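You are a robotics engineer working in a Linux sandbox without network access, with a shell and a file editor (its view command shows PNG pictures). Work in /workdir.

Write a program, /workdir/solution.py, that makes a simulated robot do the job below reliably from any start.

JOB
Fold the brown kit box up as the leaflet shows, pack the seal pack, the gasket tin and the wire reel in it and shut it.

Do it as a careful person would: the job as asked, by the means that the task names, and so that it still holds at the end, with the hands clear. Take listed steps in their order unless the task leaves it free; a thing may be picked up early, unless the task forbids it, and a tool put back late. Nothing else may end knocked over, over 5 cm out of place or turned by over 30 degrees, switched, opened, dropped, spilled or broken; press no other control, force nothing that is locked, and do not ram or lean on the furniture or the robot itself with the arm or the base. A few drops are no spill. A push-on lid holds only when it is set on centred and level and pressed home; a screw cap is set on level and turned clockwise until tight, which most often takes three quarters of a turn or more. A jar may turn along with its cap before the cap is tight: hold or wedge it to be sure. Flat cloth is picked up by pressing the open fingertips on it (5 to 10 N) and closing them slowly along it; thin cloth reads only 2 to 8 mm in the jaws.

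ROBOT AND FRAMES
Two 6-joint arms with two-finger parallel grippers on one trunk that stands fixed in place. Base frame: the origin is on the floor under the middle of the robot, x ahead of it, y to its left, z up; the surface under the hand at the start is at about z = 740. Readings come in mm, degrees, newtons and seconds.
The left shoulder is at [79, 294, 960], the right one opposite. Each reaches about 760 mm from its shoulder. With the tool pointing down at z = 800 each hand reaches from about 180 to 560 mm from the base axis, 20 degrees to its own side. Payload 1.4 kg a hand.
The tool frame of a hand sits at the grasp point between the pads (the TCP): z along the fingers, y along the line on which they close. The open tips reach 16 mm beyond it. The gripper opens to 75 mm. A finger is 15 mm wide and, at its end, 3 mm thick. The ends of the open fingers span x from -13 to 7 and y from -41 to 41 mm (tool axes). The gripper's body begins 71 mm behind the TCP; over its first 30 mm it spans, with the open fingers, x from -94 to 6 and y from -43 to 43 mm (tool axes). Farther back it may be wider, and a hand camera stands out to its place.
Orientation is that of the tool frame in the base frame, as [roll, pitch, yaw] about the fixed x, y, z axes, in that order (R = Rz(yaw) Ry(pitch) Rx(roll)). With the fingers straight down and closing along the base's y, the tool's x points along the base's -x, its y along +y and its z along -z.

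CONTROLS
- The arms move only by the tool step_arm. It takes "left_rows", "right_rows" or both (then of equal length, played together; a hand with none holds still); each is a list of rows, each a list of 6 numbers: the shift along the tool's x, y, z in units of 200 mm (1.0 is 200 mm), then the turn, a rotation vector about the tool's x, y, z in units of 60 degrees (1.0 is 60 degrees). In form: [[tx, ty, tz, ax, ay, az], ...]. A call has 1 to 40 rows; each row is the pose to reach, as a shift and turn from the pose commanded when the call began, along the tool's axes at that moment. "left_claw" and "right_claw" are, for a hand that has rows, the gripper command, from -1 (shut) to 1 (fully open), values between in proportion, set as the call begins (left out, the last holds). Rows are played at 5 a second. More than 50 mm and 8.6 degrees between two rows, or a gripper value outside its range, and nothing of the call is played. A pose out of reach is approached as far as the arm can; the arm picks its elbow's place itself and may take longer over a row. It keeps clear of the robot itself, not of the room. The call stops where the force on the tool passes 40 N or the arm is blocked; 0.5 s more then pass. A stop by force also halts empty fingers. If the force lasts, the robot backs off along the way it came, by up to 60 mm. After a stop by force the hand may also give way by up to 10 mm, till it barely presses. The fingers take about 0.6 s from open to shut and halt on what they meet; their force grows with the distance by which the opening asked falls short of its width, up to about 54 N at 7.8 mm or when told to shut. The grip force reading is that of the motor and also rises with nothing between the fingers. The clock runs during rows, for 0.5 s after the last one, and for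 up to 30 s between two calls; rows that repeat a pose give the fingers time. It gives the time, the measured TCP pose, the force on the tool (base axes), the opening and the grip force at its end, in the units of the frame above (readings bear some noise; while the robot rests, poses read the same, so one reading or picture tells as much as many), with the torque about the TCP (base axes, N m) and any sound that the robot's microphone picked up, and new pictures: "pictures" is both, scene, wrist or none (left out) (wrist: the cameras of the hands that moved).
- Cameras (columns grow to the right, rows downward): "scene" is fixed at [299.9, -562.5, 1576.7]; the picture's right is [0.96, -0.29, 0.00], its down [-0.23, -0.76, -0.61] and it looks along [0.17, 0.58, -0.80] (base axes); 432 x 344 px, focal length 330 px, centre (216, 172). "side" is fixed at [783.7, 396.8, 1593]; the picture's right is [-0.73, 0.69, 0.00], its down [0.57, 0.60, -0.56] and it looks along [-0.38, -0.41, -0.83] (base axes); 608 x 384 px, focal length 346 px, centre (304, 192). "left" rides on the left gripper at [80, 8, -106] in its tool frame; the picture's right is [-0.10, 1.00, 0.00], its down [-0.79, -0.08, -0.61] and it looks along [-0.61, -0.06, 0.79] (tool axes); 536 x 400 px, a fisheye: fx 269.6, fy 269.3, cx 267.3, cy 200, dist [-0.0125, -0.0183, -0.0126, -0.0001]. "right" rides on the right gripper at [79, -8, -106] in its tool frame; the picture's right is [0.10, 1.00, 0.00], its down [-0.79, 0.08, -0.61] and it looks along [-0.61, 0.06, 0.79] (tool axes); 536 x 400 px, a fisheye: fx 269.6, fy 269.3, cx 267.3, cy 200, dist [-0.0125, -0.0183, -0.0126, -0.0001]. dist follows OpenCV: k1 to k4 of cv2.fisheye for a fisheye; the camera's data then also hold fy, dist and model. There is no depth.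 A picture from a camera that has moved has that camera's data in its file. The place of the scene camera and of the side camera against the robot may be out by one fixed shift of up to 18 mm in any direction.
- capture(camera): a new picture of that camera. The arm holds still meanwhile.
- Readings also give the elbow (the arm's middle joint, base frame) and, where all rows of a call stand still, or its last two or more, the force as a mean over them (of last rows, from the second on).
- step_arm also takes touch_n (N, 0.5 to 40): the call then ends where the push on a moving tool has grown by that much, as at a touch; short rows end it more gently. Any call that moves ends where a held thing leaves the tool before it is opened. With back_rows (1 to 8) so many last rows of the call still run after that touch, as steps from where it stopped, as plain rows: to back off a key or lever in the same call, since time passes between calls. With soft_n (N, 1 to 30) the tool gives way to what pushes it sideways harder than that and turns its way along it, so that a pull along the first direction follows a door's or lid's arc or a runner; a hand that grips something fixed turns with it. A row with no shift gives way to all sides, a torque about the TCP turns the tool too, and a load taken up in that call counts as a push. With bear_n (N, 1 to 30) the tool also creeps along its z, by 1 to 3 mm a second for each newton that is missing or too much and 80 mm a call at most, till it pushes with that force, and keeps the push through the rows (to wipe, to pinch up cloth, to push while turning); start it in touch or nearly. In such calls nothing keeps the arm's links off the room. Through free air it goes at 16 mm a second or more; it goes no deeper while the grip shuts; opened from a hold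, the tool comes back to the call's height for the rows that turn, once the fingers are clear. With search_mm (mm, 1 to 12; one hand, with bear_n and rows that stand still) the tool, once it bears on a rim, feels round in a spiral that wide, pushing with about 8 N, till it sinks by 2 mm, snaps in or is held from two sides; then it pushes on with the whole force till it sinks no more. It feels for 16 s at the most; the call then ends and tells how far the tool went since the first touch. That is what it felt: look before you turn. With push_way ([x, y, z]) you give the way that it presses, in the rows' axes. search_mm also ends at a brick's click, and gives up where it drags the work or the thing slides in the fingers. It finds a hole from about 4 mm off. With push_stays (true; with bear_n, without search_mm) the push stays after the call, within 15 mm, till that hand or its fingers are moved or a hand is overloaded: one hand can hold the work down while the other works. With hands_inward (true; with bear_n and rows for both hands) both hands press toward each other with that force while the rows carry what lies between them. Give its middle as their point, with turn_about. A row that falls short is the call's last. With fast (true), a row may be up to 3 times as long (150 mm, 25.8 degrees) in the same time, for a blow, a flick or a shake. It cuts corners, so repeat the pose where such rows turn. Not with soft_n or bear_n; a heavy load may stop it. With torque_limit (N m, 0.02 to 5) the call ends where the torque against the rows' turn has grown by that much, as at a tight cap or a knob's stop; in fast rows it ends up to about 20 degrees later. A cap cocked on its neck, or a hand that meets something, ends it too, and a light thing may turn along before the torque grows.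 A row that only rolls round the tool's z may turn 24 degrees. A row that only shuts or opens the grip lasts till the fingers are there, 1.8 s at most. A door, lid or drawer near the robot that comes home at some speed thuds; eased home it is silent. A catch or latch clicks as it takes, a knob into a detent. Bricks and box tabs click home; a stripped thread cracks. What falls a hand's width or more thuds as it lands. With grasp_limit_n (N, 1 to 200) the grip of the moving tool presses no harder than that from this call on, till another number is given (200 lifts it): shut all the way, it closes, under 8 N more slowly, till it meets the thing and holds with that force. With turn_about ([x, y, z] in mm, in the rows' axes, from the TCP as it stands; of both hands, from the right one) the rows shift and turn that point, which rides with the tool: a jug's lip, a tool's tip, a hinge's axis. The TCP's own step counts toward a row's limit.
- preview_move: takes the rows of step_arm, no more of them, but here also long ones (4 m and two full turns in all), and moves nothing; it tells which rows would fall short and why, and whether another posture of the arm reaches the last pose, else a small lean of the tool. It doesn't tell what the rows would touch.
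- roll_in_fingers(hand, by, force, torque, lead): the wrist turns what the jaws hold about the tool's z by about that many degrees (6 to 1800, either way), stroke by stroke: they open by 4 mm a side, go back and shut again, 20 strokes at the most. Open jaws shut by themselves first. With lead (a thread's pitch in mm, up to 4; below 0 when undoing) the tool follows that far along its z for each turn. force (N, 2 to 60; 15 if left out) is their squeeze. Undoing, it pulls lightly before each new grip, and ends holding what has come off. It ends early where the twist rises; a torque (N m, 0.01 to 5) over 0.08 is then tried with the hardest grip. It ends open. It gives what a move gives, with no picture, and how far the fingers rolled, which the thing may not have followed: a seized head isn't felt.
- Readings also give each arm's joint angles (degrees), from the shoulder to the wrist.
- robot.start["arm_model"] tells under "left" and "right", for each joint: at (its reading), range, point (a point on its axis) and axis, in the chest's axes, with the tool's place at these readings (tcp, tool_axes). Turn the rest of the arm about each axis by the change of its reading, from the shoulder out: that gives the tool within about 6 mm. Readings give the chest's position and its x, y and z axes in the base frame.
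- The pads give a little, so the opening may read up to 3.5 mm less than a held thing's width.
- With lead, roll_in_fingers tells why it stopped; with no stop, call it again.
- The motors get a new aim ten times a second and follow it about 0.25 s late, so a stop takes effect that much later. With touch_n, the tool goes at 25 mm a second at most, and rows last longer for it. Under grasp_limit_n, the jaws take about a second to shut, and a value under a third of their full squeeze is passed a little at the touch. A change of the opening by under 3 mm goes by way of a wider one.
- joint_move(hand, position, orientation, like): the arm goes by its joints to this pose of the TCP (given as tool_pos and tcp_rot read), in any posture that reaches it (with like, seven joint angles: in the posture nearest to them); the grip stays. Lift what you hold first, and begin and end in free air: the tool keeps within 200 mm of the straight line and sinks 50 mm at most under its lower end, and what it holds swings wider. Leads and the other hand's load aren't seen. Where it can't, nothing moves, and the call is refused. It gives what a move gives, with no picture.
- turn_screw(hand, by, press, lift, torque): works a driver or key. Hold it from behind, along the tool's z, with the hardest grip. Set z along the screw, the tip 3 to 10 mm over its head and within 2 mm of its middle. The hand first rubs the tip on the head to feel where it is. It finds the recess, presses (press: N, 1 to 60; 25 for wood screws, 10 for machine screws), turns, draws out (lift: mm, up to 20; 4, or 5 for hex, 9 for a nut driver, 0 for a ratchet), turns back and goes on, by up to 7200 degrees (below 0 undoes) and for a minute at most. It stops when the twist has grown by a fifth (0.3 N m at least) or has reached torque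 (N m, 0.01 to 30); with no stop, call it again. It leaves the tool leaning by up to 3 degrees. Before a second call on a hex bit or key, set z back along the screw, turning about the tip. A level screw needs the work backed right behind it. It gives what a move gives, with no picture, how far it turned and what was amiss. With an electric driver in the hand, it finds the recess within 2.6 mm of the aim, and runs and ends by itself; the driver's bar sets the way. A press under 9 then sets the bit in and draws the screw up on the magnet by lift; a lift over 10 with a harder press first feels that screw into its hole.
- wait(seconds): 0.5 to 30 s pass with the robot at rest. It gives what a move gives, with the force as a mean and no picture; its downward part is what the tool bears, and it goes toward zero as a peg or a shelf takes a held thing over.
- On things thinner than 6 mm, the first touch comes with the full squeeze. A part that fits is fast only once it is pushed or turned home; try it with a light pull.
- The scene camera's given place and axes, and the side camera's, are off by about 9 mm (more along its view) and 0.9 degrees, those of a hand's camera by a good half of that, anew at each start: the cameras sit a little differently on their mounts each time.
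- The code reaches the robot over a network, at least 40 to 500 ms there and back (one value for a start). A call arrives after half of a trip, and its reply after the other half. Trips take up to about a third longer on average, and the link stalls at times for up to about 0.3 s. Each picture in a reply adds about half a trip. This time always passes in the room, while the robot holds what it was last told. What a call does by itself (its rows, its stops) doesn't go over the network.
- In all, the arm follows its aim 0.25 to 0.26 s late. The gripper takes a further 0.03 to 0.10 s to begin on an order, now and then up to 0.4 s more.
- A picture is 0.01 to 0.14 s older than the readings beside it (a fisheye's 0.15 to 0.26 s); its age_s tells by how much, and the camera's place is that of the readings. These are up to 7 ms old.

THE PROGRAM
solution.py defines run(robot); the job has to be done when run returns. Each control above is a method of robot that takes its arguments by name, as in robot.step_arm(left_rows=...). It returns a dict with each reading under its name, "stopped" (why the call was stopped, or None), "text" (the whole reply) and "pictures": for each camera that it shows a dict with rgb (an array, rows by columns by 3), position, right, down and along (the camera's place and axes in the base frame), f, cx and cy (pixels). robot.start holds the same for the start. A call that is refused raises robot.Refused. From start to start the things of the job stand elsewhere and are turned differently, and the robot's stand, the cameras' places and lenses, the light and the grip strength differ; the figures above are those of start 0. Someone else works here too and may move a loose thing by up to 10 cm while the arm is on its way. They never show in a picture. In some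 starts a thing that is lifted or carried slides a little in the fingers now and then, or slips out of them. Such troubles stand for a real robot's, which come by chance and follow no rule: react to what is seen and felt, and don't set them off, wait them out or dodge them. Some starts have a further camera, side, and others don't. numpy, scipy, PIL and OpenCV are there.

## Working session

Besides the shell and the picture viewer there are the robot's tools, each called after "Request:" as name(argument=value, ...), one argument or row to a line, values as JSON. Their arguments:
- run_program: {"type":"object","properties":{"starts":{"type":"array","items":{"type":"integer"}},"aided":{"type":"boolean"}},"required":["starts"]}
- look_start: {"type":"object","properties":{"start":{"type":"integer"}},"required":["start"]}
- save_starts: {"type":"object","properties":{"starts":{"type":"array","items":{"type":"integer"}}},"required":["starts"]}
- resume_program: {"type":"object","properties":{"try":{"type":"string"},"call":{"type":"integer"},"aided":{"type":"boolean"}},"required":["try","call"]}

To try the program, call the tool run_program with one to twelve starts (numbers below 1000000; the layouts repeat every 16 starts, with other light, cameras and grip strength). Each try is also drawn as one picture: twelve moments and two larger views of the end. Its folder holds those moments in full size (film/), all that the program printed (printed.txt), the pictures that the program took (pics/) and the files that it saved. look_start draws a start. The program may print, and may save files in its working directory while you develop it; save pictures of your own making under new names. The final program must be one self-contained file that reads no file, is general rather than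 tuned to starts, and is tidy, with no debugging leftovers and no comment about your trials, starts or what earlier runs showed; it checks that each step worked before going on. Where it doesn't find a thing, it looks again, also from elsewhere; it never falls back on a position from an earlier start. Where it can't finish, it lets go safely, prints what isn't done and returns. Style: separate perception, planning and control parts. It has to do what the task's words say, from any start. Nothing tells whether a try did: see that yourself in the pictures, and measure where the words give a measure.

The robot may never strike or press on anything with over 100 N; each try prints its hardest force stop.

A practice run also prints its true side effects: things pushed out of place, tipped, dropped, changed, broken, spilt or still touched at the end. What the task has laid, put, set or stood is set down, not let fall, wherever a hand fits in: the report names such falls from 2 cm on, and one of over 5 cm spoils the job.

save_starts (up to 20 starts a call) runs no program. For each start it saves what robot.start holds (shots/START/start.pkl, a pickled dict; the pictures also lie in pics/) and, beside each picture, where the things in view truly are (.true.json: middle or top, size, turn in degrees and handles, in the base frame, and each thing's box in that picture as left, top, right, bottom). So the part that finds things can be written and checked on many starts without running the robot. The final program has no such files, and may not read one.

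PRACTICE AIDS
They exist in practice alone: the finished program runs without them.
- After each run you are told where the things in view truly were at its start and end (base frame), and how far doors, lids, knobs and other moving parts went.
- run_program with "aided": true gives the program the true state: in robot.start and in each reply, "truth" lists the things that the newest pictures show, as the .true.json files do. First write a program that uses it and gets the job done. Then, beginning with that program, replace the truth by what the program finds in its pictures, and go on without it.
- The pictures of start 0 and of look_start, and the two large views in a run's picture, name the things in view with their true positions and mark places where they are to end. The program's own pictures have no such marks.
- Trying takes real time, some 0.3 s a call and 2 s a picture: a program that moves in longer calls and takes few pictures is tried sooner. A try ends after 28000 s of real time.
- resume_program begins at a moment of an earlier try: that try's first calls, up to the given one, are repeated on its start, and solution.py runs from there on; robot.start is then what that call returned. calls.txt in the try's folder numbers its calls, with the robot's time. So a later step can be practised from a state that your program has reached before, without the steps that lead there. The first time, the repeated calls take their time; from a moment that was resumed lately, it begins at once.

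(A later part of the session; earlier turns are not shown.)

```bash
cd /workdir; cat src/10_geometry* src/20_box* src/30_camera*
```

```text
import math
from collections import namedtuple
from contextlib import contextmanager, suppress
from functools import cached_property, partial

import cv2
import numpy as np
from scipy.optimize import least_squares
from scipy.spatial.transform import Rotation

HANDS = ("left", "right")
TABLE_Z = 740.0
X, Y, Z = np.eye(3)
TIP = np.array([3.0, 0, 16])  # between the fingertips, in the tool frame


def other_hand(hand):
    return HANDS[1 - HANDS.index(hand)]


# ---------------------------------------------------------------- geometry

def vec(*values):
    return np.array(values, float)


def unit(v):
    v = np.asarray(v, float)
    return v / np.linalg.norm(v)


def sin(degrees):
    return math.sin(math.radians(degrees))


def cos(degrees):
    return math.cos(math.radians(degrees))


def turn(axis, degrees):
    """Rotation matrix about a unit axis."""
    x, y, z = axis
    k = np.array([[0, -z, y], [z, 0, -x], [-y, x, 0]])
    return np.eye(3) + sin(degrees) * k + (1 - cos(degrees)) * (k @ k)


def from_rotvec(degrees):
    angle = math.sqrt(degrees[0] ** 2 + degrees[1] ** 2 + degrees[2] ** 2)
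    return turn(np.asarray(degrees) / angle, angle) if angle > 1e-9 else np.eye(3)


def to_rotvec(matrix):
    return Rotation.from_matrix(matrix).as_rotvec(degrees=True)


class Pose:
    """A rigid placement: position p (mm) and axes R."""

    force, point = np.zeros(3), TIP

    def __init__(self, p=(0, 0, 0), R=None):
        self.p = np.array(p, float)
        self.R = np.eye(3) if R is None else R

    def __matmul__(self, other):
        return Pose(self.p + self.R @ other.p, self.R @ other.R)

    def __call__(self, points):
        return np.asarray(points, float) @ self.R.T + self.p

    def inverse(self):
        return Pose(-self.R.T @ self.p, self.R.T)

    def shifted(self, shift):
        return Pose(self.p + shift, self.R)

    def towards(self, other, share):
        return Pose(self.p + (other.p - self.p) * share,
                    self.R @ from_rotvec(to_rotvec(self.R.T @ other.R) * share))

    def gap(self, other):
        """Distance (mm) and angle (degrees) to another pose."""
        return np.linalg.norm(other.p - self.p), np.linalg.norm(to_rotvec(self.R.T @ other.R))


class Push(Pose):
    """A tool pose at which a point of the fingers is to exert a force (N)."""

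    def __init__(self, pose, force, point=TIP):
        super().__init__(pose.p, pose.R)
        self.force = np.array(force, float)
        self.point = point


def small_pose(six):
    return Pose(six[:3], from_rotvec(six[3:6]))


def table_pose(x, y, yaw):
    return Pose((x, y, TABLE_Z), turn(Z, yaw))


def tool_axes(along, camera_side):
    """Tool axes with the fingers along one direction and the camera towards another."""
    z = unit(along)
    x = unit(np.asarray(camera_side, float) - z * np.dot(camera_side, z))
    return np.column_stack([x, np.cross(z, x), z])


class Kinematics:
    """One arm as its motors see it, and a calibrated map to where the tool truly is."""

    # prior spread of: joint zeros, sag per N m, foot of the arm, camera mount
    SPREAD = np.array([2.5] * 6 + [0.05, 0.08, 0.08, 0.6, 0.6, 0.2] + [6] * 3 + [0.6] * 3 + [5] * 3 + [0.5] * 3)

    STIFFNESS = vec(80, 80, 80, 10, 10, 10)  # N m per radian

    def __init__(self, start, hand):
        model = start["arm_model"][hand]
        used = [i for i, axis in enumerate(model["axis"]) if np.linalg.norm(axis) > 0.5]
        chest = Pose(start["chest position"], np.array(start["chest axes"]).T)
        self.used = used
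        self.home = np.array(model["at"])[used]
        self.limits = np.array(model["range"])[used]
        self.points = chest(np.array(model["point"])[used])
        self.axes = [unit(chest.R @ model["axis"][i]) for i in used]
        axes = Rotation.from_matrix(chest.R @ np.array(model["tool_axes"]).T).as_matrix()
        self.tool = Pose(chest(model["tcp"]), axes)
        self.errors = np.zeros(len(self.SPREAD))
        self.mount = Pose()
        self.tool_in_camera = Pose()

    def chain(self, joints):
        """Tool pose, and a point and the direction of each joint's axis."""
        R, t, points, axes = np.eye(3), np.zeros(3), [], []
        for point, axis, angle in zip(self.points, self.axes, joints - self.home):
            p, a = R @ point + t, R @ axis
            step = turn(a, angle)
            R, t = step @ R, step @ (t - p) + p
            points.append(p)
            axes.append(a)
        return Pose(t, R) @ self.tool, np.array(points), np.array(axes)

    def solve(self, pose, joints=None, spare=0):
        """Joint angles for a pose, and by how much they miss it. At a limit the tool leans about its fingertips."""
        joints = np.array(self.home if joints is None else joints, float)
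        low, high = self.limits[:, 0] + spare, self.limits[:, 1] - spare
        weights = np.ones(6)
        for _ in range(40):
            tool, points, axes = self.chain(joints)
            tip = tool(TIP)
            miss = np.r_[pose(TIP) - tip, 3.5 * to_rotvec(pose.R @ tool.R.T)]
            jacobian = np.vstack([np.cross(axes, tip - points).T, 200 * axes.T]) * weights[:, None]
            for _ in range(4):
                step = np.degrees(np.linalg.solve(jacobian.T @ jacobian + 30 * np.eye(6), jacobian.T @ (miss * weights)))
                held = ((joints >= high) & (step > 0)) | ((joints <= low) & (step < 0))
                if not held.any():
                    break
                jacobian[:, np.flatnonzero(held)[-1]] = 0
                jacobian[3:] *= 0.1 / weights[3]
                weights[3:] = 0.1
            joints = np.clip(joints + step * min(1, 20 / (np.abs(step).max() + 1e-9)), low, high)
            if np.abs(step).max() < 0.02:
                break
        return joints, np.linalg.norm(miss)

    def posture(self, joints):
        """Joint angles together with the rough gravity torque on each joint."""
        tool, points, axes = self.chain(joints)
        masses = [(tool((-44, 0, -110)), 10, 6), (points[3], 12, 3), (points[2], 16, 2)]
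        torques = np.zeros(6)
        for centre, weight, carried_by in masses:
            arms = centre - points[:carried_by]
            torques[:carried_by] += weight * (arms[:, 0] * axes[:carried_by, 1] - arms[:, 1] * axes[:carried_by, 0]) / 1000
        return joints, torques

    def camera_pose(self, posture, errors=None):
        errors = self.errors if errors is None else errors
        joints, torques = posture
        tool = self.chain(joints + errors[:6] + errors[6:12] * torques)[0]
        centre = Pose((400, 0, 800))
        foot = centre @ small_pose(errors[12:18]) @ centre.inverse()
        return foot @ tool @ Pose(errors[18:21]) @ self.mount @ Pose(R=from_rotvec(errors[21:24]))

    def true_pose(self, joints):
        return self.camera_pose(self.posture(joints)) @ self.tool_in_camera

    def joints_for(self, true, joints=None):
        """Joint readings at which the tool truly has this pose, with the elbow bent and room in the wrist for a push."""
        spare = vec(2, 2, 26, 2, 2, 2)
        joints = self.solve(true, joints, spare)[0]
        for _ in range(3):
            spare[3] = 2 + max(0, self.strain(joints, true)[3])
            joints = self.solve(self.chain(joints)[0] @ self.true_pose(joints).inverse() @ true, joints, spare)[0]
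        return joints

    def strain(self, joints, push):
        """How far the soft joints give way (degrees) during a push."""
        tool, points, axes = self.chain(joints)
        return np.degrees(np.cross(axes, (tool(push.point) - points) / 1000) @ push.force / self.STIFFNESS)

    def force_for(self, joints, shift):
        """The force that it takes to move the tips by this much against the soft joints."""
        tool, points, axes = self.chain(joints)
        levers = np.cross(axes, tool(TIP) - points)
        return np.linalg.solve(levers.T @ (levers / self.STIFFNESS[:, None]), shift) * 1000

    def pushing(self, joints, push):
        """The command under which the tool stays at these joints during a push."""
        return self.chain(np.clip(joints + self.strain(joints, push), *(self.limits + (0.5, -0.5)).T))[0]

# ---------------------------------------------------------------- the box

# Box frame: origin on the table under the middle of the base; u away from the robot, v from the lid to the front wall.
CARD = 3.0
NEAR, FAR = -1, 1
FRONT, BACK = 1, -1


class Panel:
    """A stiff piece of the blank: its outline when flat (anticlockwise), and the crease that joins it to its parent."""

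    def __init__(self, parent, outline, crease=(0, 0), outward=(0, 1)):
        self.parent = parent
        self.outline = np.array([(u, v, CARD / 2) for u, v in outline])
        self.crease = vec(*crease, CARD / 2)
        self.axis = np.cross(vec(*outward, 0), Z)
        self.rim, self.rim_normals = rim_points(self.outline, 5)
        hull = self.outline[cv2.convexHull(self.outline[:, :2].astype(np.float32), returnPoints=False)[:, 0]]
        self.normals = np.array([unit(np.cross(b - a, Z)) for a, b in zip(hull, np.roll(hull, -1, 0))])
        self.extents = (self.normals * hull).sum(1)

    def fold(self, angle):
        R = turn(self.axis, angle)
        return Pose(self.crease - R @ self.crease, R)

    def covers(self, points):
        return (points @ self.normals.T < self.extents).all(-1)


def rim_points(outline, spacing):
    """Points along the sides of a level polygon, and the outward direction at each."""
    points, normals = [], []
    for a, b in zip(outline, np.roll(outline, -1, 0)):
        count = round(np.linalg.norm(b - a) / spacing)
        points += [a + (b - a) * (k + 0.5) / count for k in range(count)]
        normals += [unit(np.cross(b - a, Z))] * count
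    return np.array(points), np.array(normals)


def mirrored(half):
    return half + [(-u, v) for u, v in reversed(half)]


def side(s):
    return "near side" if s == NEAR else "far side"


def ear(s, t):
    return ("near " if s == NEAR else "far ") + ("front ear" if t == FRONT else "back ear")


def wing(s):
    return "near wing" if s == NEAR else "far wing"


def make_panels():
    panels = {
        "base": Panel(None, mirrored([(86.5, -81.5), (86.5, 81.5)])),
        "front wall": Panel("base", mirrored([(86.5, 81.5), (86.5, 130.4)]), (0, 81.5), (0, 1)),
        "wall top": Panel("front wall", mirrored([(84.5, 130.4), (84.5, 137.4)]), (0, 130.4), (0, 1)),
        "inner wall": Panel("wall top", mirrored([(83.5, 137.4), (80.5, 184.5), (65, 184.5), (64, 187.3), (30, 187.3),
                                                  (29, 184.5)]), (0, 137.4), (0, 1)),
        "back wall": Panel("base", mirrored([(86.5, -130.5), (86.5, -81.5)]), (0, -81.5), (0, -1)),
        "lid": Panel("back wall", mirrored([(82, -283.5), (82, -130.5)]), (0, -130.5), (0, -1)),
        "flap": Panel("lid", mirrored([(64, -323.5), (77, -283.5)]), (0, -283.5), (0, -1)),
    }
    for s in (NEAR, FAR):
        def on_side(points):
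            return [(s * u, v) for u, v in points][::s]
        panels[side(s)] = Panel("base", on_side([(86.5, -78.2), (135.5, -78.2), (135.5, 78.2), (86.5, 78.2)]),
                                (s * 86.5, 0), (s, 0))
        panels[ear(s, FRONT)] = Panel(side(s), on_side([(89, 78.2), (133.5, 78.2), (133.5, 117.5), (123, 137.3),
                                                        (89, 137.3)]), (0, 78.2), (0, 1))
        panels[ear(s, BACK)] = Panel(side(s), on_side([(89, -135.5), (123, -135.5), (133.3, -114), (133.3, -78.2),
                                                       (89, -78.2)]), (0, -78.2), (0, -1))
        panels[wing(s)] = Panel("lid", on_side([(82, -275.8), (121.7, -260.7), (121.7, -183.5), (112.5, -164.7),
                                                (103.5, -151.9), (94.7, -143.6), (82, -137.2)]), (s * 82, 0), (s, 0))
    return panels


PANELS = make_panels()


def panel_pose(name, angles):
    """Takes points of the flat blank to where they are in the box frame at these crease angles."""
    panel = PANELS[name]
    if panel.parent is None:
        return Pose()
    return panel_pose(panel.parent, angles) @ panel.fold(angles.get(name, 0))


class Box:
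    """Where the box stands (x, y, yaw) and how far each crease is folded."""

    NAMES = ["x", "y", "yaw"] + [name for name in PANELS if name != "base"]

    def __init__(self, values):
        self.values = {name: float(values.get(name, 0)) for name in self.NAMES}
        self.pose = table_pose(self["x"], self["y"], self["yaw"])
        self.panels = {"base": self.pose}
        for name in self.NAMES[3:]:
            self.panels[name] = self.panels[PANELS[name].parent] @ PANELS[name].fold(self[name])

    def __getitem__(self, name):
        return self.values[name]

    def changed(self, values):
        return Box({**self.values, **values})

    def rates(self, name, points):
        """How fast points of a panel move with each of the box's values."""
        rates = np.zeros((len(self.NAMES), len(points), 3))
        rates[:3] = np.broadcast_arrays(X, Y, np.radians(np.cross(Z, points - self.pose.p)))
        while name != "base":
            panel, pose = PANELS[name], self.panels[name]
            rates[self.NAMES.index(name)] = np.radians(np.cross(pose.R @ panel.axis, points - pose(panel.crease)))
            name = panel.parent
        return rates

    def first_hit(self, eye, points):
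        """Where the ray from the eye through each point meets card first, as a share of the way to the point.

        Also gives the upward part of the normal of that face; the more it has, the brighter it is lit.
        """
        first, upward = np.full(len(points), np.inf), np.zeros(len(points))
        for name, panel in PANELS.items():
            pose = self.panels[name]
            start, rays = pose.inverse()(eye), (points - eye) @ pose.R
            share = (CARD / 2 - start[2]) / (rays[:, 2] + 1e-9)
            hit = (share > 0) & (share < first) & panel.covers(start + share[:, None] * rays)
            first[hit], upward[hit] = share[hit], pose.R[2, 2] * np.sign(start[2])
        return first, upward

# ---------------------------------------------------------------- perception

class Camera:
    """A picture with its lens and its place. Colours are balanced, so that the table is grey."""

    def __init__(self, picture, pose=None, white=(1, 1, 1), card_tint=0.3):
        self.rgb = (picture["rgb"] / np.asarray(white)).astype(np.float32)
        self.card_tint = card_tint
        self.robot = np.zeros((0, 3)), np.zeros(0)
        axes = np.column_stack([picture["right"], picture["down"], picture["along"]])
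        self.pose = pose or Pose(picture["position"], Rotation.from_matrix(axes).as_matrix())
        self.focal = vec(picture["f"], picture.get("fy", picture["f"]))
        self.centre = vec(picture["cx"], picture["cy"])
        self.fisheye = picture["dist"] if picture.get("model") == "fisheye" else None

    @cached_property
    def tints(self):
        """Per pixel: the logarithms of red over blue and of red over green."""
        logs = np.log(cv2.GaussianBlur(self.rgb, (0, 0), 0.7) + 6)
        return logs[..., :1] - logs[..., :0:-1]

    @cached_property
    def card(self):
        """Per pixel: from 1 on brown card to -1 on anything else."""
        warm, red = self.tints[..., 0], self.tints[..., 1]
        shade = np.log(np.maximum(0.8 * np.percentile(self.brightness, 92) / (self.brightness + 6), 1))
        brown = np.minimum((warm - 0.2 * shade) / self.card_tint, 1)
        brown *= np.clip(2.5 - np.abs(red - 0.42 * warm) / (0.04 + 0.1 * np.abs(warm)), 0, 1)
        return np.clip((brown - 0.5) / 0.4, -1, 1).astype(np.float32)

    @cached_property
    def brightness(self):
        return cv2.GaussianBlur(self.rgb, (0, 0), 0.7).max(-1)

    @cached_property
    def darkness(self):
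        """Per pixel: the logarithm of how much darker it is than card that lies flat."""
        lit = self.brightness[self.card > 0.5]
        return np.log((np.percentile(lit, 75) if len(lit) else 150) / (self.brightness + 3)).astype(np.float32)

    @cached_property
    def clear(self):
        """Per pixel: 1, or 0 where it is too dark to tell what is there."""
        return ((self.brightness > 0.28 * np.percentile(self.brightness, 92)) | (self.card > 0.5)).astype(np.float32)

    def _stretch(self, angle):
        k, a2 = self.fisheye, angle * angle
        return 1 + a2 * (k[0] + a2 * (k[1] + a2 * (k[2] + a2 * k[3])))

    def project(self, points, pose=None):
        pose = pose or self.pose
        local = (points - pose.p) @ pose.R
        if self.fisheye is None:
            return local[..., :2] / np.maximum(local[..., 2:], 1e-3) * self.focal + self.centre
        radius = np.hypot(local[..., 0], local[..., 1]) + 1e-9
        angle = np.minimum(np.arctan2(radius, local[..., 2]), 1.35)
        return local[..., :2] * (angle * self._stretch(angle) / radius)[..., None] * self.focal + self.centre

    def local_rays(self, pixels):
        m = (np.asarray(pixels, float) - self.centre) / self.focal
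        radius = np.linalg.norm(m, axis=-1) + 1e-9
        angle = np.arctan(radius)
        if self.fisheye is not None:
            for _ in range(12):
                angle = np.minimum(radius / self._stretch(angle), 1.4)
        return np.concatenate([m * (np.sin(angle) / radius)[..., None], np.cos(angle)[..., None]], -1)

    def on_level(self, pixels, z):
        rays = self.local_rays(pixels) @ self.pose.R.T
        return self.pose.p + rays * ((z - self.pose.p[2]) / rays[..., 2])[..., None]

    def sees(self, pixels, margin=6):
        rows, columns = self.rgb.shape[:2]
        inside = ((pixels > margin) & (pixels < (columns - margin, rows - margin))).all(-1)
        if self.fisheye is not None:
            inside &= np.linalg.norm(pixels - self.centre, axis=-1) < 260 - margin
        return inside

    def shows(self, points):
        """Which points lie in the picture with no part of the robot before them."""
        rays = points - self.pose.p
        lengths = np.linalg.norm(rays, axis=-1, keepdims=True)
        centres = self.robot[0] - self.pose.p
        along = np.clip((rays / lengths) @ centres.T, 0, lengths)
        nearest = (centres ** 2).sum(1) - 2 * along * ((rays / lengths) @ centres.T) + along ** 2
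        return self.sees(self.project(points)) & (nearest > self.robot[1] ** 2).all(-1)

    def from_above(self, image, points, unseen=0):
        """An image's values where it shows these points."""
        pixels = self.project(points)
        values = sample(image, pixels)
        values[~self.sees(pixels)] = unseen
        return values


def ramp(values, low, high):
    return np.clip((values - low) / (high - low), 0, 1).astype(np.float32)


def level_grid(xs, ys, height):
    return np.stack(np.broadcast_arrays(xs[:, None], ys, TABLE_Z + height), -1)


def white_of(cameras):
    """The colour cast of one camera, from the table in its pictures; overexposed spots count last."""
    grid = level_grid(np.arange(360, 580, 5), np.arange(-500, 400, 5), 0).reshape(-1, 3)
    colours = []
    for camera in cameras:
        seen = camera.from_above(camera.rgb, grid)
        seen = seen[seen.min(1) > 0.65 * np.percentile(seen.min(1), 90)]
        logs = np.log(seen / seen.mean(1, keepdims=True))
        typical = np.median(logs[seen.min(1) >= np.percentile(seen.min(1), 75)], 0)
        colours.append(seen[np.abs(logs - typical).max(1) < 0.05])
    colours = np.vstack(colours)
    unclipped = colours[colours.max(1) < 250]
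    colours = unclipped if len(unclipped) > 100 else colours
    return np.median(colours / colours.mean(1, keepdims=True), 0)


def sample(image, pixels):
    """Interpolated values of an image at an array of pixel positions."""
    flat = pixels.reshape(-1, 2).astype(np.float32)
    grid = np.vstack([flat, np.zeros((-len(flat) % 1024, 2), np.float32)]).reshape(-1, 1024, 2)
    values = cv2.remap(image, grid[..., 0], grid[..., 1], cv2.INTER_LINEAR)
    return values.reshape((-1,) + image.shape[2:])[:len(flat)].reshape(pixels.shape[:-1] + image.shape[2:])


FINGERTIPS = np.array([[5.5, -39, 16], [5.5, 39, 16]])


def find_fingertip(brightness, near):
    """Pixel of the point of a dark finger that reaches up the picture, or None."""
    x0, y0 = int(near[0]) - 32, int(near[1]) - 30
    window = cv2.resize(brightness[y0:y0 + 72, x0:x0 + 64], None, fx=4, fy=4, interpolation=cv2.INTER_CUBIC)
    dark = np.percentile(window[-40:], 10)
    labels = cv2.connectedComponents((window < dark + 35).astype(np.uint8))[1]
    if not labels[-1].any():
        return None
    ys, xs = np.nonzero(labels == np.bincount(labels[-1][labels[-1] > 0]).argmax())
    top = ys.min()
    column = xs[ys == top][0]
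    if top < 12 or top > 240 or column < 10:
        return None
    behind = np.median(window[max(0, top - 24):top - 6, column - 10:column + 10])
    labels = cv2.connectedComponents((window[top - 10:top + 30] < (dark + behind) / 2).astype(np.uint8))[1]
    label = labels[-1, int(xs[ys == top + 29].mean())]
    ys, xs = np.nonzero(labels == label)
    if label == 0 or behind < dark + 50 or np.ptp(xs) > 70:
        return None
    return vec(x0 + (xs[ys < ys.min() + 8].mean() + 0.5) / 4 - 0.5, y0 + (top - 10 + ys.min()) / 4 - 0.5)


def locate_tool(cameras, mount):
    """The tool's pose in the frame of its camera, from the open fingertips in its pictures."""
    camera, tips = cameras[0], []
    for near in camera.project(FINGERTIPS, mount):
        found = [find_fingertip(c.rgb.max(-1), near) for c in cameras]
        found = [pixel for pixel in found if pixel is not None]
        if not found:
            return None
        tips.append(np.median(found, 0))

    def misfit(d):
        return np.r_[(camera.project(FINGERTIPS, mount @ small_pose(d)) - tips).ravel() / 0.3, d[:3] / 6, d[3:] / 0.5]

    return (mount @ small_pose(least_squares(misfit, np.zeros(6)).x)).inverse()
```

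```bash
cd /workdir; cat src/33_fit* src/36_calibrate*
```

```text
def find_blank(cameras, near=Box({"x": 420, "y": -40}), reach=300, turns=60):
    """The flat blank that best matches the pictures, and how well it does (0 to 1)."""
    cell, half, best = 4, 88, (-np.inf,)
    offsets = cell * np.arange(-half - reach // cell, half + reach // cell + 1)
    xs, ys = near["x"] + offsets, near["y"] + offsets
    seen = sum(camera.from_above(camera.card * camera.clear, level_grid(xs, ys, CARD)) for camera in cameras) / len(cameras)
    for yaw in near["yaw"] + np.arange(-turns, turns + 1, 3):
        shape = np.zeros((2 * half + 1,) * 2, np.uint8)
        for panel in PANELS.values():
            cv2.fillPoly(shape, [np.round((panel.outline @ turn(Z, yaw).T)[:, 1::-1] / cell + half).astype(np.int32)], 1)
        pattern = 2.0 * shape - cv2.dilate(shape, np.ones((13, 13), np.uint8))
        scores = cv2.matchTemplate(seen, pattern.astype(np.float32), cv2.TM_CCORR) / np.abs(pattern).sum()
        row, column = np.unravel_index(scores.argmax(), scores.shape)
        best = max(best, (scores.max(), xs[row + half], ys[column + half], yaw))
    return Box(dict(zip(("x", "y", "yaw"), best[1:]))), best[0]


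def find_moved_box(cameras, box, reach=130):
    """The box, with its creases as they are, shifted and turned to where the pictures show most card."""
    points = np.vstack([box.panels[name](panel.rim[::6] - 4 * panel.rim_normals[::6]) for name, panel in PANELS.items()])
    steps = np.arange(-reach, reach + 1, 10)
    shifts = level_grid(steps, steps, -TABLE_Z).reshape(-1, 1, 3)
    best = (-np.inf,)
    for yaw in range(-40, 41, 5):
        moved = (points - box.pose.p) @ turn(Z, yaw).T + box.pose.p + shifts
        scores = sum(camera.from_above(camera.card * camera.clear, moved).mean(1) for camera in cameras)
        best = max(best, (scores.max(), *shifts[scores.argmax(), 0, :2], yaw))
    return box.changed({name: box[name] + change for name, change in zip(("x", "y", "yaw"), best[1:])})


def card_tint_of(cameras, blank):
    """How much warmer than the table one camera shows the flat blank."""
    points = np.vstack([blank.pose(PANELS[name].rim - 35 * PANELS[name].rim_normals) for name in ("base", "lid")])
    tints = np.concatenate([camera.from_above(camera.tints[..., 0] * camera.clear, points) for camera in cameras])
    return np.median(tints[tints > 0.12]) if (tints > 0.12).sum() > 20 else cameras[0].card_tint


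class Contour:
    """Points on the edges of a box's panels that a camera shows, with the outward direction in its picture.

    An edge stands out either against the background, or against other card that is lit differently.
    """

    def __init__(self, camera, box, eye):
        names, points, outward, face_border, upward = [], [], [], [], []
        for name, panel in PANELS.items():
            pose = box.panels[name]
            rim, normals = pose(panel.rim), panel.rim_normals @ pose.R.T
            face = pose.R[:, 2] * np.sign(pose.R[:, 2] @ (eye.p - rim[0]))
            across = np.cross(np.cross(face, normals), rim - eye.p)
            across *= (np.sign((across * normals).sum(1)) / np.linalg.norm(across, axis=1))[:, None]
            edge_on = face @ unit(eye.p - rim.mean(0)) < 0.15
            names += [name] * len(rim)
            upward += [np.nan if edge_on else face[2]] * len(rim)
            points.append(rim + np.sign(across @ face)[:, None] * face * CARD / 2)
            face_border.append(rim + face * CARD / 2)
            outward.append(across)
        names, points, outward = np.array(names), np.vstack(points), np.vstack(outward)
        distance = np.linalg.norm(points - eye.p, axis=1)
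        hit, behind = box.first_hit(eye.p, points + outward * (1 + 3 * distance / camera.focal[0])[:, None])
        contrast = np.where(np.isfinite(hit), np.maximum(behind, 0) - np.maximum(upward, 0), 0)
        points = np.where(np.isfinite(hit)[:, None], np.vstack(face_border), points)
        shown = ((hit - 1) * distance > 8) & camera.shows(points) & (np.isinf(hit) | (np.abs(contrast) > 0.5))
        self.names, self.points, self.contrast = names[shown], points[shown], np.sign(contrast[shown])
        self.pixels = camera.project(self.points, eye)
        slopes = np.stack([camera.project(self.points + step, eye) - self.pixels for step in np.eye(3)], -1)
        along = np.einsum("nij,nj->ni", slopes, np.cross(outward[shown], self.points - eye.p))
        self.normals = along[:, ::-1] * (1, -1) / np.linalg.norm(along, axis=1, keepdims=True)
        self.normals *= np.sign(np.einsum("ni,nij,nj->n", self.normals, slopes, outward[shown]))[:, None]
        self.gains = np.einsum("ni,nij->nj", self.normals, slopes)

    def offsets(self, camera, reach):
        """How many pixels farther out the nearest border of the right kind lies at each point; nan where there is none."""
        steps = np.arange(-reach - 3, reach + 3.5)
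        pixels = self.pixels[:, None] + steps[:, None] * self.normals[:, None]
        aside = 2 * self.normals[:, None, ::-1] * (1, -1)
        left, right = sample(camera.card, pixels + aside), sample(camera.card, pixels - aside)
        card = (left + right + 2 * sample(camera.card, pixels)) / 4
        clear = sample(camera.clear, pixels) > 0.5
        inner, outer = card[:, 2:-3], card[:, 3:-2]
        border = (inner > 0) & (outer <= 0) & (card[:, :-5] > 0.3) & (card[:, 5:] < -0.3) & clear[:, :-5] & clear[:, 5:]
        border &= np.abs(left - right)[:, 2:-3] < 1.3
        dark = sum(sample(camera.darkness, pixels + k * aside) for k in (-1, 0, 1)) / 3 * self.contrast[:, None]
        fall = dark[:, :-3] - dark[:, 3:]
        before, fall, after = fall[:, :-2], fall[:, 1:-1], fall[:, 2:]
        shading = (fall > 0.2) & (fall >= before) & (fall > after) & (np.maximum(card[:, :-5], card[:, 5:]) > 0.3)
        places = np.where(self.contrast[:, None] == 0,
                          np.where(border, inner / np.maximum(inner - outer, 1e-3), np.inf),
                          np.where(shading, 0.5 + (after - before) / np.maximum(4 * fall - 2 * before - 2 * after, 1e-3), np.inf))
        places += steps[2:-3]
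        nearest = places[np.arange(len(places)), np.abs(places).argmin(1)]
        return np.where(np.isfinite(nearest), nearest, np.nan)


class Likeness:
    """Compares boxes with some pictures, area by area: where there is card, and where it is dark."""

    def __init__(self, cameras, eyes, box):
        self.samples = []
        for camera, eye in zip(cameras, eyes):
            rows, columns = camera.card.shape
            pixels = np.mgrid[:columns:5, :rows:5].reshape(2, -1).T
            rays = camera.local_rays(pixels) @ eye.R.T
            points = eye.p + rays * np.linalg.norm(box.pose.p - eye.p)
            middle = box.pose((0, -60, 30)) - eye.p
            useful = (np.linalg.norm(np.cross(rays, middle), axis=1) < 270) & (rays @ middle > 0) & camera.shows(points)
            x, y = pixels[useful].T
            self.samples.append((eye.p, points[useful], (camera.card * camera.clear)[y, x], ramp(camera.darkness[y, x], 0.15, 0.55)))

    def __call__(self, box):
        score = 0
        for eye, points, card, dark in self.samples:
            hit, upward = box.first_hit(eye, points)
            score += (card - np.maximum(card, 0) * np.abs(dark - ramp(-upward, -0.85, -0.3)))[np.isfinite(hit)].sum()
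        return score

    def best_angles(self, box, names):
        """The box with each of these creases folded to where it is most like the pictures."""
        for name in names:
            angles = np.arange(-8, 121, 8)
            scores = [self(box.changed({name: angle})) - 0.1 * abs(angle - box[name]) for angle in angles]
            if max(scores) > self(box):
                box = box.changed({name: angles[np.argmax(scores)]})
        return box


class Fit:
    """The box and the camera poses that best explain the card's borders in some pictures.

    The spreads tell how far the box's values (by name) and the cameras (mm, degrees) may be from what is expected.
    """

    NOISE = 2.5  # pixels; neighbouring points err alike

    def __init__(self, cameras, box, spreads, camera_spread=(1.5, 0.3), first=None, reaches=(40, 30, 20, 14, 10, 7, 5, 3, 3)):
        self.cameras, self.expected, count = cameras, box, len(Box.NAMES)
        self.spreads = np.r_[[spreads.get(name, 0) for name in Box.NAMES], np.tile(np.repeat(camera_spread, 3), len(cameras))]
        self.state = np.zeros(len(self.spreads))
        if first is not None:
            self.state[:count] = [(first[name] - box[name]) / spreads.get(name, np.inf) for name in Box.NAMES]
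        for reach in reaches:
            self.unpack()
            slopes, offsets = self.measure(reach)
            step = np.zeros(len(self.state))
            for _ in range(3):
                weights = 1 / (1 + ((offsets - slopes @ step) / (reach / 3)) ** 2) ** 2 / max(self.NOISE, reach / 1.5) ** 2
                self.information = slopes.T * weights @ slopes
                step = np.linalg.solve(self.information + np.eye(len(step)), slopes.T * weights @ offsets - self.state)
            self.state += step
        self.unpack()
        self.doubts = dict(zip(Box.NAMES, self.spreads * np.sqrt(np.diag(np.linalg.inv(self.information + np.eye(len(step)))))))

    def unpack(self):
        changes = self.state * self.spreads
        self.box = Box({name: self.expected[name] + change for name, change in zip(Box.NAMES, changes)})
        self.eyes = [camera.pose @ small_pose(change) for camera, change in zip(self.cameras, changes[len(Box.NAMES):].reshape(-1, 6))]

    def measure(self, reach):
        """The offsets of the borders that are found, and how they change with the state."""
        count, all_slopes, all_offsets = len(Box.NAMES), [], []
        self.matched = self.missed = 0
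        for k, (camera, eye) in enumerate(zip(self.cameras, self.eyes)):
            contour = Contour(camera, self.box, eye)
            offsets = contour.offsets(camera, reach)
            slopes = np.zeros((len(offsets), len(self.state)))
            for name in set(contour.names):
                own = contour.names == name
                slopes[own, :count] = (self.box.rates(name, contour.points[own]) * contour.gains[own]).sum(-1).T
            twist = np.radians(np.cross(contour.points - eye.p, contour.gains))
            slopes[:, count + 6 * k:count + 6 * k + 6] = -np.hstack([contour.gains @ eye.R, twist @ eye.R])
            found = np.isfinite(offsets)
            telling = sample(camera.clear, contour.pixels + 3 * contour.normals) > 0.5
            self.matched += (np.abs(offsets) < 1.6).sum()
            self.missed += (telling & ~(np.abs(offsets) < 1.6)).sum()
            all_slopes.append(slopes[found] * self.spreads)
            all_offsets.append(offsets[found])
        return np.vstack(all_slopes), np.concatenate(all_offsets)

    @property
    def quality(self):
        return self.matched / (self.matched + self.missed + 10)


def measure_box(cameras, before, expected):
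    """The fit of a box of which some values may have changed, presumably to those expected."""
    spreads = {**dict.fromkeys(Box.NAMES, 3), "x": 12, "y": 12, "yaw": 4, **dict.fromkeys(expected, 12)}
    guess = before.changed(expected)
    fits = [Fit(cameras, guess, spreads)]
    if fits[0].quality < 0.6:
        fits += [Fit(cameras, find_moved_box(cameras, box), spreads) for box in (guess, before)]
    best = max(fits, key=lambda fit: fit.quality)
    likeness = Likeness(cameras, best.eyes, best.box)
    creases = [name for name in Box.NAMES[3:] if name in expected]
    for box in (best.box, best.box.changed({name: before[name] for name in creases})):
        other = likeness.best_angles(box, creases)
        if all(max(abs(other[name] - fit.box[name]) for name in Box.NAMES) > 8 for fit in fits):
            fits.append(Fit(cameras, other, spreads, reaches=(10, 7, 5, 3, 3)))
    return max(fits, key=lambda fit: likeness(fit.box) + 8 * (fit is best))


Shot = namedtuple("Shot", "hand picture posture robot")
Sighting = namedtuple("Sighting", "hand posture eye weights")


def sight_blank(shot, camera, blank):
    """A hand camera's pose in the frame of the flat blank, with weights that tell how sure it is; or None."""
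    spread = np.repeat((20.0, 3.0), 3)
    fit = Fit([camera], find_blank([camera], blank, 60, 9)[0], {}, spread[2:4], reaches=(16, 12, 8, 5, 3, 3))
    if fit.quality < 0.6 or fit.matched < 50:
        return None
    doubt = np.linalg.inv(4 * fit.information[-6:, -6:] + np.eye(6)) * np.outer(spread, spread)
    doubt += np.diag(np.repeat((0.4, 0.08), 3) ** 2)
    return Sighting(shot.hand, shot.posture, fit.box.pose.inverse() @ fit.eyes[0], np.linalg.cholesky(np.linalg.inv(doubt)).T)


def calibrate(kinematics, groups):
    """The arms' errors at which each group of sightings agrees on one place of the blank.

    Also gives that place for the last group, and how badly its sightings still disagree (about 1 is good).
    """
    count = len(Kinematics.SPREAD)

    def unpack(x):
        errors = {hand: x[k * count:(k + 1) * count] * Kinematics.SPREAD for k, hand in enumerate(HANDS)}
        return errors, x[2 * count:].reshape(-1, 3) * (20, 20, 5)

    def misfits(x):
        errors, places = unpack(x)
        parts = [x[:2 * count]]
        for place, sightings in zip(places, groups):
            for s in sightings:
                miss = (table_pose(*place) @ s.eye).inverse() @ kinematics[s.hand].camera_pose(s.posture, errors[s.hand])
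                parts.append(s.weights @ np.r_[miss.p, to_rotvec(miss.R)])
        return np.concatenate(parts)

    first = [kinematics[hand].errors / Kinematics.SPREAD for hand in HANDS]
    for sightings in groups:
        blank = kinematics[sightings[0].hand].camera_pose(sightings[0].posture) @ sightings[0].eye.inverse()
        first.append(vec(*blank.p[:2], to_rotvec(blank.R)[2]) / (20, 20, 5))
    result = least_squares(misfits, np.concatenate(first), loss="soft_l1", f_scale=2, max_nfev=15)
    errors, places = unpack(result.x)
    return errors, Box(dict(zip(("x", "y", "yaw"), places[-1]))), np.sqrt(np.mean(result.fun[-6 * len(groups[-1]):] ** 2))
```

```bash
cd /workdir; cat src/38_items* src/40_plan* src/50_views*
```

```text
def greenness(warm, red):
    return ramp(np.minimum(-red, warm - red + 0.05), 0.04, 0.12)


def redness(warm, red):
    return ramp(red, 0.15, 0.3) * ramp(1.45 * red - warm, -0.05, 0.05)


def blueness(warm, red):
    return ramp(-warm, 0.08, 0.25)


Item = namedtuple("Item", "name length width height hue")
ITEMS = (Item("seal pack", 62, 40, 20, blueness), Item("gasket tin", 48, 48, 19, greenness),
         Item("wire reel", 44, 44, 19, redness))


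def is_round(item):
    return item.length == item.width


def radius_of(item):
    return item.width / 2 if is_round(item) else math.hypot(item.length, item.width) / 2


def item_patterns(item, yaw, cell):
    """Masks of an item's coloured part, of what surrounds that, and of where it bears black print."""
    steps = cell * np.arange(-46 // cell, 46 // cell + 1)
    x, y, _ = np.moveaxis(level_grid(steps, steps, 0) @ turn(Z, yaw), -1, 0)
    if is_round(item):
        outside, ink = np.hypot(x, y) - item.width / 2, 0 * x
    else:
        outside = np.maximum(np.abs(x) - item.length / 2, np.abs(y - 14.5) - 5.5)
        ink = ((np.abs(x) < 26) & (np.abs(y) < 4)) / ((52 * 8) / cell ** 2)
    part = ramp(-outside, -cell / 2, cell / 2)
    around = (1 - part) * (outside < 9)
    part *= outside > -11
    return part / part.sum(), (around / around.sum()).astype(np.float32), ink.astype(np.float32)


def match_item(camera, item, xs, ys, yaws, floor):
    """The best score and place (x, y, yaw) of an item's top in one picture."""
    cell = xs[1] - xs[0]
    grid = level_grid(xs, ys, floor + item.height)
    clear = camera.from_above(camera.clear, grid)
    hue = camera.from_above(item.hue(*np.moveaxis(camera.tints, -1, 0)), grid) * clear
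    logs = np.log(camera.from_above(camera.brightness, grid) + 6)
    ink = ramp(cv2.morphologyEx(logs, cv2.MORPH_BLACKHAT, np.ones((11 // cell | 1,) * 2, np.uint8)), 0, 0.2) * clear * (1 - hue)
    best = (-np.inf,)
    for yaw in [0] if is_round(item) else yaws:
        fills = [cv2.matchTemplate(image, pattern, cv2.TM_CCORR)
                 for image, pattern in zip((hue, np.maximum(hue, 0.3 * (1 - clear)), ink), item_patterns(item, yaw, cell))]
        scores = fills[0] * (0.7 if not is_round(item) else 1) * (1 + 0.6 * fills[2]) - 2 * fills[1]
        row, column = np.unravel_index(scores.argmax(), scores.shape)
        best = max(best, (scores.max(), xs[row + 46 // cell], ys[column + 46 // cell], yaw))
    return best


def find_item(cameras, item, near=(440, -70), reach=(300, 620), floor=0):
    """The pose of the foot of an item, and how well it matches (0 to 1)."""
    xs, ys = (round(middle) + np.arange(-span - 46, span + 47, 2) for middle, span in zip(near, reach))
    found = [match_item(camera, item, xs, ys, range(0, 360, 10), floor) for camera in cameras]
    camera, (_, x, y, yaw) = max(zip(cameras, found), key=lambda pair: pair[1])
    score, x, y, yaw = match_item(camera, item, x + np.arange(-52, 53), y + np.arange(-52, 53), range(yaw - 10, yaw + 11, 2), floor)
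    return table_pose(x, y, yaw).shifted(floor * Z), score


class Region:
    """A part of the table top, given as a mask on a grid."""

    CELL = 2
    XS, YS = np.arange(130, 800, CELL), np.arange(-660, 560, CELL)
    GRID = level_grid(XS, YS, 0)

    def __init__(self, mask):
        self.distances = self.CELL * cv2.distanceTransform((mask == 0).astype(np.uint8), cv2.DIST_L2, 5).clip(0, 1000)

    @classmethod
    def cells(cls, points):
        return np.round((np.asarray(points)[..., :2] - cls.GRID[0, 0, :2]) / cls.CELL).astype(np.int32)

    @classmethod
    def inside(cls, polygons):
        mask = np.zeros(cls.GRID.shape[:2], np.uint8)
        for polygon in polygons:
            cv2.fillPoly(mask, [cls.cells(polygon)[:, ::-1]], 1)
        return cls(mask)

    def distance(self, points):
        cells = np.clip(self.cells(points), 0, np.subtract(self.distances.shape, 1))
        return self.distances[cells[..., 0], cells[..., 1]]


def blank_outlines(pose):
    return [pose(panel.outline) for panel in PANELS.values()]


def find_line(evidence, xs, spans, least):
    """The first line (x at y = 0, slope) across the table that shows evidence over most of one of the spans; or None."""
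    evidence = np.nan_to_num(np.fmax.reduce([np.roll(evidence, shift, 0) for shift in (-1, 0, 1)]), nan=np.inf)
    slopes, lines = np.arange(-0.2, 0.201, 0.01), []
    for low, high in spans:
        columns, middle = np.flatnonzero((Region.YS > low) & (Region.YS < high)), (low + high) / 2
        rows = (xs[:, None, None] + slopes[:, None] * (Region.YS[columns] - middle) - Region.XS[0]) / Region.CELL
        values = np.sort(evidence[np.round(rows).astype(int).clip(0, len(Region.XS) - 1), columns])
        seen = np.isfinite(values).sum(-1, keepdims=True)
        strengths = np.where(seen > 60, np.take_along_axis(values, seen // 4, -1), 0)[..., 0]
        for first in np.flatnonzero(strengths.max(1) > least)[:1]:
            row, column = np.unravel_index(strengths[first:first + 6].argmax(), strengths.shape)
            lines.append((strengths[first + row, column], xs[first + row] - slopes[column] * middle, slopes[column]))
    if not lines:
        return None
    first = min(lines, key=lambda line: (line[1] - xs[0]) * (xs[1] - xs[0]))
    return max(line for line in lines if abs(line[1] - first[1]) < 35)[1:]


class Table:
    """A top view of the table round the flat blank: its near edge, the foot of the leaflet, and what else is on it."""

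    def __init__(self, cameras, blank, places):
        grid = Region.GRID
        open_table = Region.inside(blank_outlines(blank.pose)).distances > 14
        rises, lines, bare = [], [], []
        for camera in cameras:
            logs = np.log(camera.from_above(camera.brightness, grid) + 6)
            shown = cv2.resize(camera.shows(grid[::4, ::4]).astype(np.uint8), logs.shape[::-1], interpolation=cv2.INTER_NEAREST)
            steep = camera.pose.p[2] - TABLE_Z > 0.55 * np.linalg.norm(grid - camera.pose.p, axis=-1)
            unseen = np.where(cv2.erode(shown, np.ones((9, 9), np.uint8)) & steep & open_table, 0, np.nan)
            rises.append(np.roll(logs, -3, 0) - np.roll(logs, 3, 0) + unseen)
            lines.append(cv2.morphologyEx(logs, cv2.MORPH_BLACKHAT, np.ones((9, 1), np.uint8)) + unseen)
            contrast = cv2.morphologyEx(logs, cv2.MORPH_GRADIENT, np.ones((3, 3), np.uint8))
            tint = np.abs(camera.from_above(camera.tints, grid)).max(-1)
            bare.append(((contrast < 0.07) & (tint < 0.13) & (camera.from_above(camera.clear, grid) > 0.5)) + unseen)
        blank_xs = np.vstack(blank_outlines(blank.pose))[:, 0]
        spans = [(y, y + 220) for y in range(-340, 40, 40)]
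        self.edge = find_line(np.fmax.reduce(rises), np.arange(400, 150, -2), [(-550, 400)], 0.1) or (blank["x"] - 130, 0)
        self.foot = find_line(np.fmax.reduce(lines), np.arange(480, 760, 2), spans, 0.06) or (blank_xs.max() + 20, 0)
        bare = np.fmax.reduce(bare)
        within = (grid[..., 0] > self.near_limit(grid[..., 1]) + 10) & (grid[..., 0] < self.far_limit(grid[..., 1]) - 10)
        by_items = np.any([np.linalg.norm(grid - place.p, axis=-1) < radius_of(item) + 16 for item, place in places.items()], 0)
        speck = np.ones((3, 3), np.uint8)
        self.clutter = Region(cv2.morphologyEx(((bare < 0.5) & within & ~by_items).astype(np.uint8), cv2.MORPH_OPEN, speck))
        self.not_bare = Region(cv2.morphologyEx((~(((bare > 0.5) | by_items) & within)).astype(np.uint8), cv2.MORPH_OPEN, speck))

    def near_limit(self, y):
        return self.edge[0] + self.edge[1] * y

    def far_limit(self, y):
        return self.foot[0] + self.foot[1] * y


# ---------------------------------------------------------------- planning: free paths

def hand_spheres(opening):
    """Spheres (x, y, z, radius) in the tool frame that cover a hand."""
    spheres = [(x, y, -86, 19) for x in (-79, -44, -9) for y in (-28, 0, 28)]
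    spheres += [(-44, 0, z, 31) for z in (-118, -145, -175)]
    spheres += [(x, 0, -122, 9) for x in (0, 20, 40, 60)] + [(83, 0, -117, 20)]
    for sign in (-1, 1):
        spheres += [(x, sign * (opening / 2 + 12), -64, 13) for x in (-84, -64, -44, -24, -4)]
        for height, radius in ((3, 3), (10, 4), (20, 5), (32, 6), (46, 8), (60, 9)):
            for x in np.linspace(6 - radius, min(6 - radius, radius - 0.87 * height), 1 + height // 15):
                spheres.append((x, sign * (opening / 2 + 0.8 * radius), 16 - height, radius))
    return np.array(spheres, float)


def distance_to_block(points, low, high):
    outside = np.maximum(np.maximum(low - points, points - high), 0)
    return np.sqrt((outside * outside).sum(-1))


class Router:
    """Finds joint paths on which the arms keep clear of each other, their stand, the table and what is on it."""

    STAND = (vec(-100, -415, 830), vec(202, 415, 896))
    MARGIN = 14

    def __init__(self, kinematics):
        self.kinematics = kinematics
        self.blocks = []

    def avoid(self, box, table, places):
        """Keeps the arms off the box, the leaflet and the items at these places."""
        self.blocks = [(box.panels[name].inverse(), panel.outline.min(0) - CARD / 2 * Z, panel.outline.max(0) + CARD / 2 * Z)
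                       for name, panel in PANELS.items()]
        for item, place in places.items():
            half = vec(item.length, item.width, 0) / 2
            self.blocks.append((place.inverse(), -half, half + item.height * Z))
        if table is not None:
            leaflet = table_pose(table.foot[0], 0, -math.degrees(math.atan(table.foot[1]))) @ Pose(R=turn(Y, 35))
            self.blocks.append((leaflet.inverse(), vec(0, -450, 0), vec(200, 300, 330)))

    def rest(self, hand):
        """Joints that hold a hand up on its own side."""
        y = 250 if hand == "left" else -250
        return self.kinematics[hand].solve(Pose((370, y, 930), tool_axes((0.25, 0, -1), -X)))[0]

    def body(self, hand, joints, spheres):
        kinematics = self.kinematics[hand]
        read, points, axes = kinematics.chain(joints)
        true = kinematics.true_pose(joints)
        points = points + true.p - read.p
        wrist = true((-44, 0, -166))
        motor = axes[4] * np.sign(axes[4] @ (points[4] - wrist))
        arm = [wrist + motor * 45, wrist + motor * 68] + [points[3] + (points[2] - points[3]) * k / 7 for k in range(8)]
        return np.vstack([true(spheres[:, :3]), arm]), np.r_[spheres[:, 3], 35, 35, 44, [37] * 7]

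    def room(self, body, floor=TABLE_Z + CARD):
        """Clearance of an arm from the floor under it, the stand and the things to avoid."""
        centres, radii = body
        gaps = [centres[:, 2] - floor, distance_to_block(centres, *self.STAND)]
        gaps += [distance_to_block(frame(centres), low, high) for frame, low, high in self.blocks]
        return (np.min(gaps, 0) - radii).min()

    @staticmethod
    def apart(a, b):
        return (np.linalg.norm(a[0][:, None] - b[0], axis=-1) - a[1][:, None] - b[1]).min()

    def raised(self, hand, joints, height):
        """Joints with the tool this much higher, leaning outwards where the wrist needs it."""
        kinematics = self.kinematics[hand]
        tool, _, axes = kinematics.chain(joints)
        for lean in (0, 10, 20, 30):
            higher, miss = kinematics.solve(Pose(tool.p + height * Z, turn(axes[3], -lean) @ tool.R), joints)
            if miss < 1:
                break
        return higher

    def route(self, hand, start, goal, height, by_rest=False):
        """Joint angles in steps of at most 5 degrees."""
        stops = [start, goal]
        if height:
            tops = [self.kinematics[hand].chain(q)[0].p[2] for q in stops]
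            stops[1:1] = [self.raised(hand, q, max(0, min(tops) + height - top)) for q, top in zip(stops, tops)]
        if by_rest:
            stops.insert(len(stops) // 2, self.rest(hand))
        path = [start]
        for a, b in zip(stops, stops[1:]):
            steps = max(math.ceil((np.abs(b - a) * (1.3, 1.3, 1.3, 1, 1, 0.7)).max() / 5), 1)
            path += [a + (b - a) * k / steps for k in range(1, steps + 1)]
        return path

    def plan(self, now, goals, spheres):
        """Equally long joint paths for both arms; an arm without a goal stays."""
        routes = {}
        for hand in HANDS:
            options = [(0, False), (50, False), (110, False), (180, False), (80, True), (180, True)]
            paths = (self.route(hand, now[hand], goals[hand], *o) for o in options) if hand in goals else [[now[hand]]]
            scored = []
            for path in paths:
                bodies = [self.body(hand, joints, spheres[hand]) for joints in path]
                rooms = [self.room(body) for body in bodies]
                scored.append((min(rooms) - min(self.MARGIN, rooms[0], rooms[-1]), path, bodies))
            best = max(score for score, _, _ in scored)
            routes[hand] = [(path, bodies) for score, path, bodies in scored if score >= min(best, -1)]
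        choices = []
        for left, left_bodies in routes["left"]:
            for right, right_bodies in routes["right"]:
                steps, gap = self.interleave(left_bodies, right_bodies)
                plan = {"left": [left[i] for i, _ in steps], "right": [right[j] for _, j in steps]}
                choices.append((min(gap, -1), -len(steps), plan))
                if gap >= -1:
                    break
            if choices[-1][0] >= -1:
                break
        return max(choices, key=lambda choice: choice[:2])[2]

    def interleave(self, left, right):
        """Steps through two paths, one arm waiting for the other where needed, and the clearance that is missing."""
        gaps = np.array([[self.apart(a, b) for b in right] for a in left])
        gaps -= min(2 * self.MARGIN, gaps[0, 0], gaps[-1, -1])
        cost = np.full((len(left) + 1, len(right) + 1), np.inf)
        cost[0, 0] = 0
        for i in range(len(left)):
            for j in range(len(right)):
                cost[i + 1, j + 1] = 1 + min(gaps[i, j], 0) ** 2 + min(cost[i, j], cost[i, j + 1], cost[i + 1, j])
        steps = [(len(left) - 1, len(right) - 1)]
        while steps[0] != (0, 0):
            i, j = steps[0]
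            steps.insert(0, min([(i - 1, j - 1), (i - 1, j), (i, j - 1)], key=lambda s: cost[s[0] + 1, s[1] + 1]))
        return steps, min(gaps[step] for step in steps)


# ---------------------------------------------------------------- planning: where the hands go

def hand_pose(frame, place, along, camera_side, point=TIP, force=None):
    """The tool pose that puts a point of the fingers at a place; all is given in a frame."""
    R = tool_axes(along, camera_side)
    pose = frame @ Pose(np.asarray(place, float) - R @ point, R)
    return pose if force is None else Push(pose, frame.R @ force, point)


def view_pair(frame, u, v, z, lean_u, lean_v, swing):
    """Mirrored poses for both hands; the cameras are swung outwards from the robot's side."""
    return {hand: hand_pose(frame, (u, m * v, z), (lean_u, -m * lean_v, -1), turn(Z, -m * swing) @ -X)
            for hand, m in zip(HANDS, (1, -1))}


def survey_views(shift=0):
    """High views that together cover the table."""
    frame = table_pose(400 + shift, -50, 0)
    return [view_pair(frame, *view) for view in
            ((0, 400, 200, 0.1, 0, 90), (20, 200, 190, 0.15, 0.2, 80), (10, 170, 220, 0.45, 0, 0))]


def calibration_views(blank):
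    """Varied close views of the flat blank."""
    frame = table_pose(max(blank["x"], 420), blank["y"] - 30, 0)
    return [view_pair(frame, *view) for view in
            ((-40, 120, 130, 0.1, 0.6, 50), (20, 120, 110, 0.4, 0.5, 10), (-80, 130, 110, 0.1, 0.2, -30),
             (-80, 110, 90, -0.1, 0.9, 70), (-50, 150, 160, 0.1, 0.1, 70))]


def box_views(box):
    """Pairs of views from which the box can be measured, the best first."""
    frame = table_pose(max(box["x"], 410), box["y"], 0)
    if box["back wall"] + box["lid"] > 120:
        return [view_pair(frame, *view) for view in ((-60, 150, 120, 0.3, 0.7, 0), (0, 170, 110, 0.2, 1.0, 40))]
    height = max(0, 0.6 * (box["back wall"] + box["lid"]) - 8)
    return [{"left": hand_pose(frame, left[:3], (*left[3:5], -1), -X),
             "right": hand_pose(frame, vec(*right[:3]) + (0, -height, 2 * height), (*right[3:5], -1), -X)}
            for left, right in (((-40, 130, 150, 0.25, -0.5), (-50, -230, 150, 0.25, 0.4)),
                                ((20, 90, 170, 0.3, -0.3), (10, -260, 140, 0.2, 0.7)))]


def item_view(place):
    """A view from just above an item."""
    x, y = place.p[:2]
    return hand_pose(table_pose(max(x - 15, 300), y, 0), (0, 0, 95), (0.15, 0, -1), Y if y > -50 else -Y)
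```

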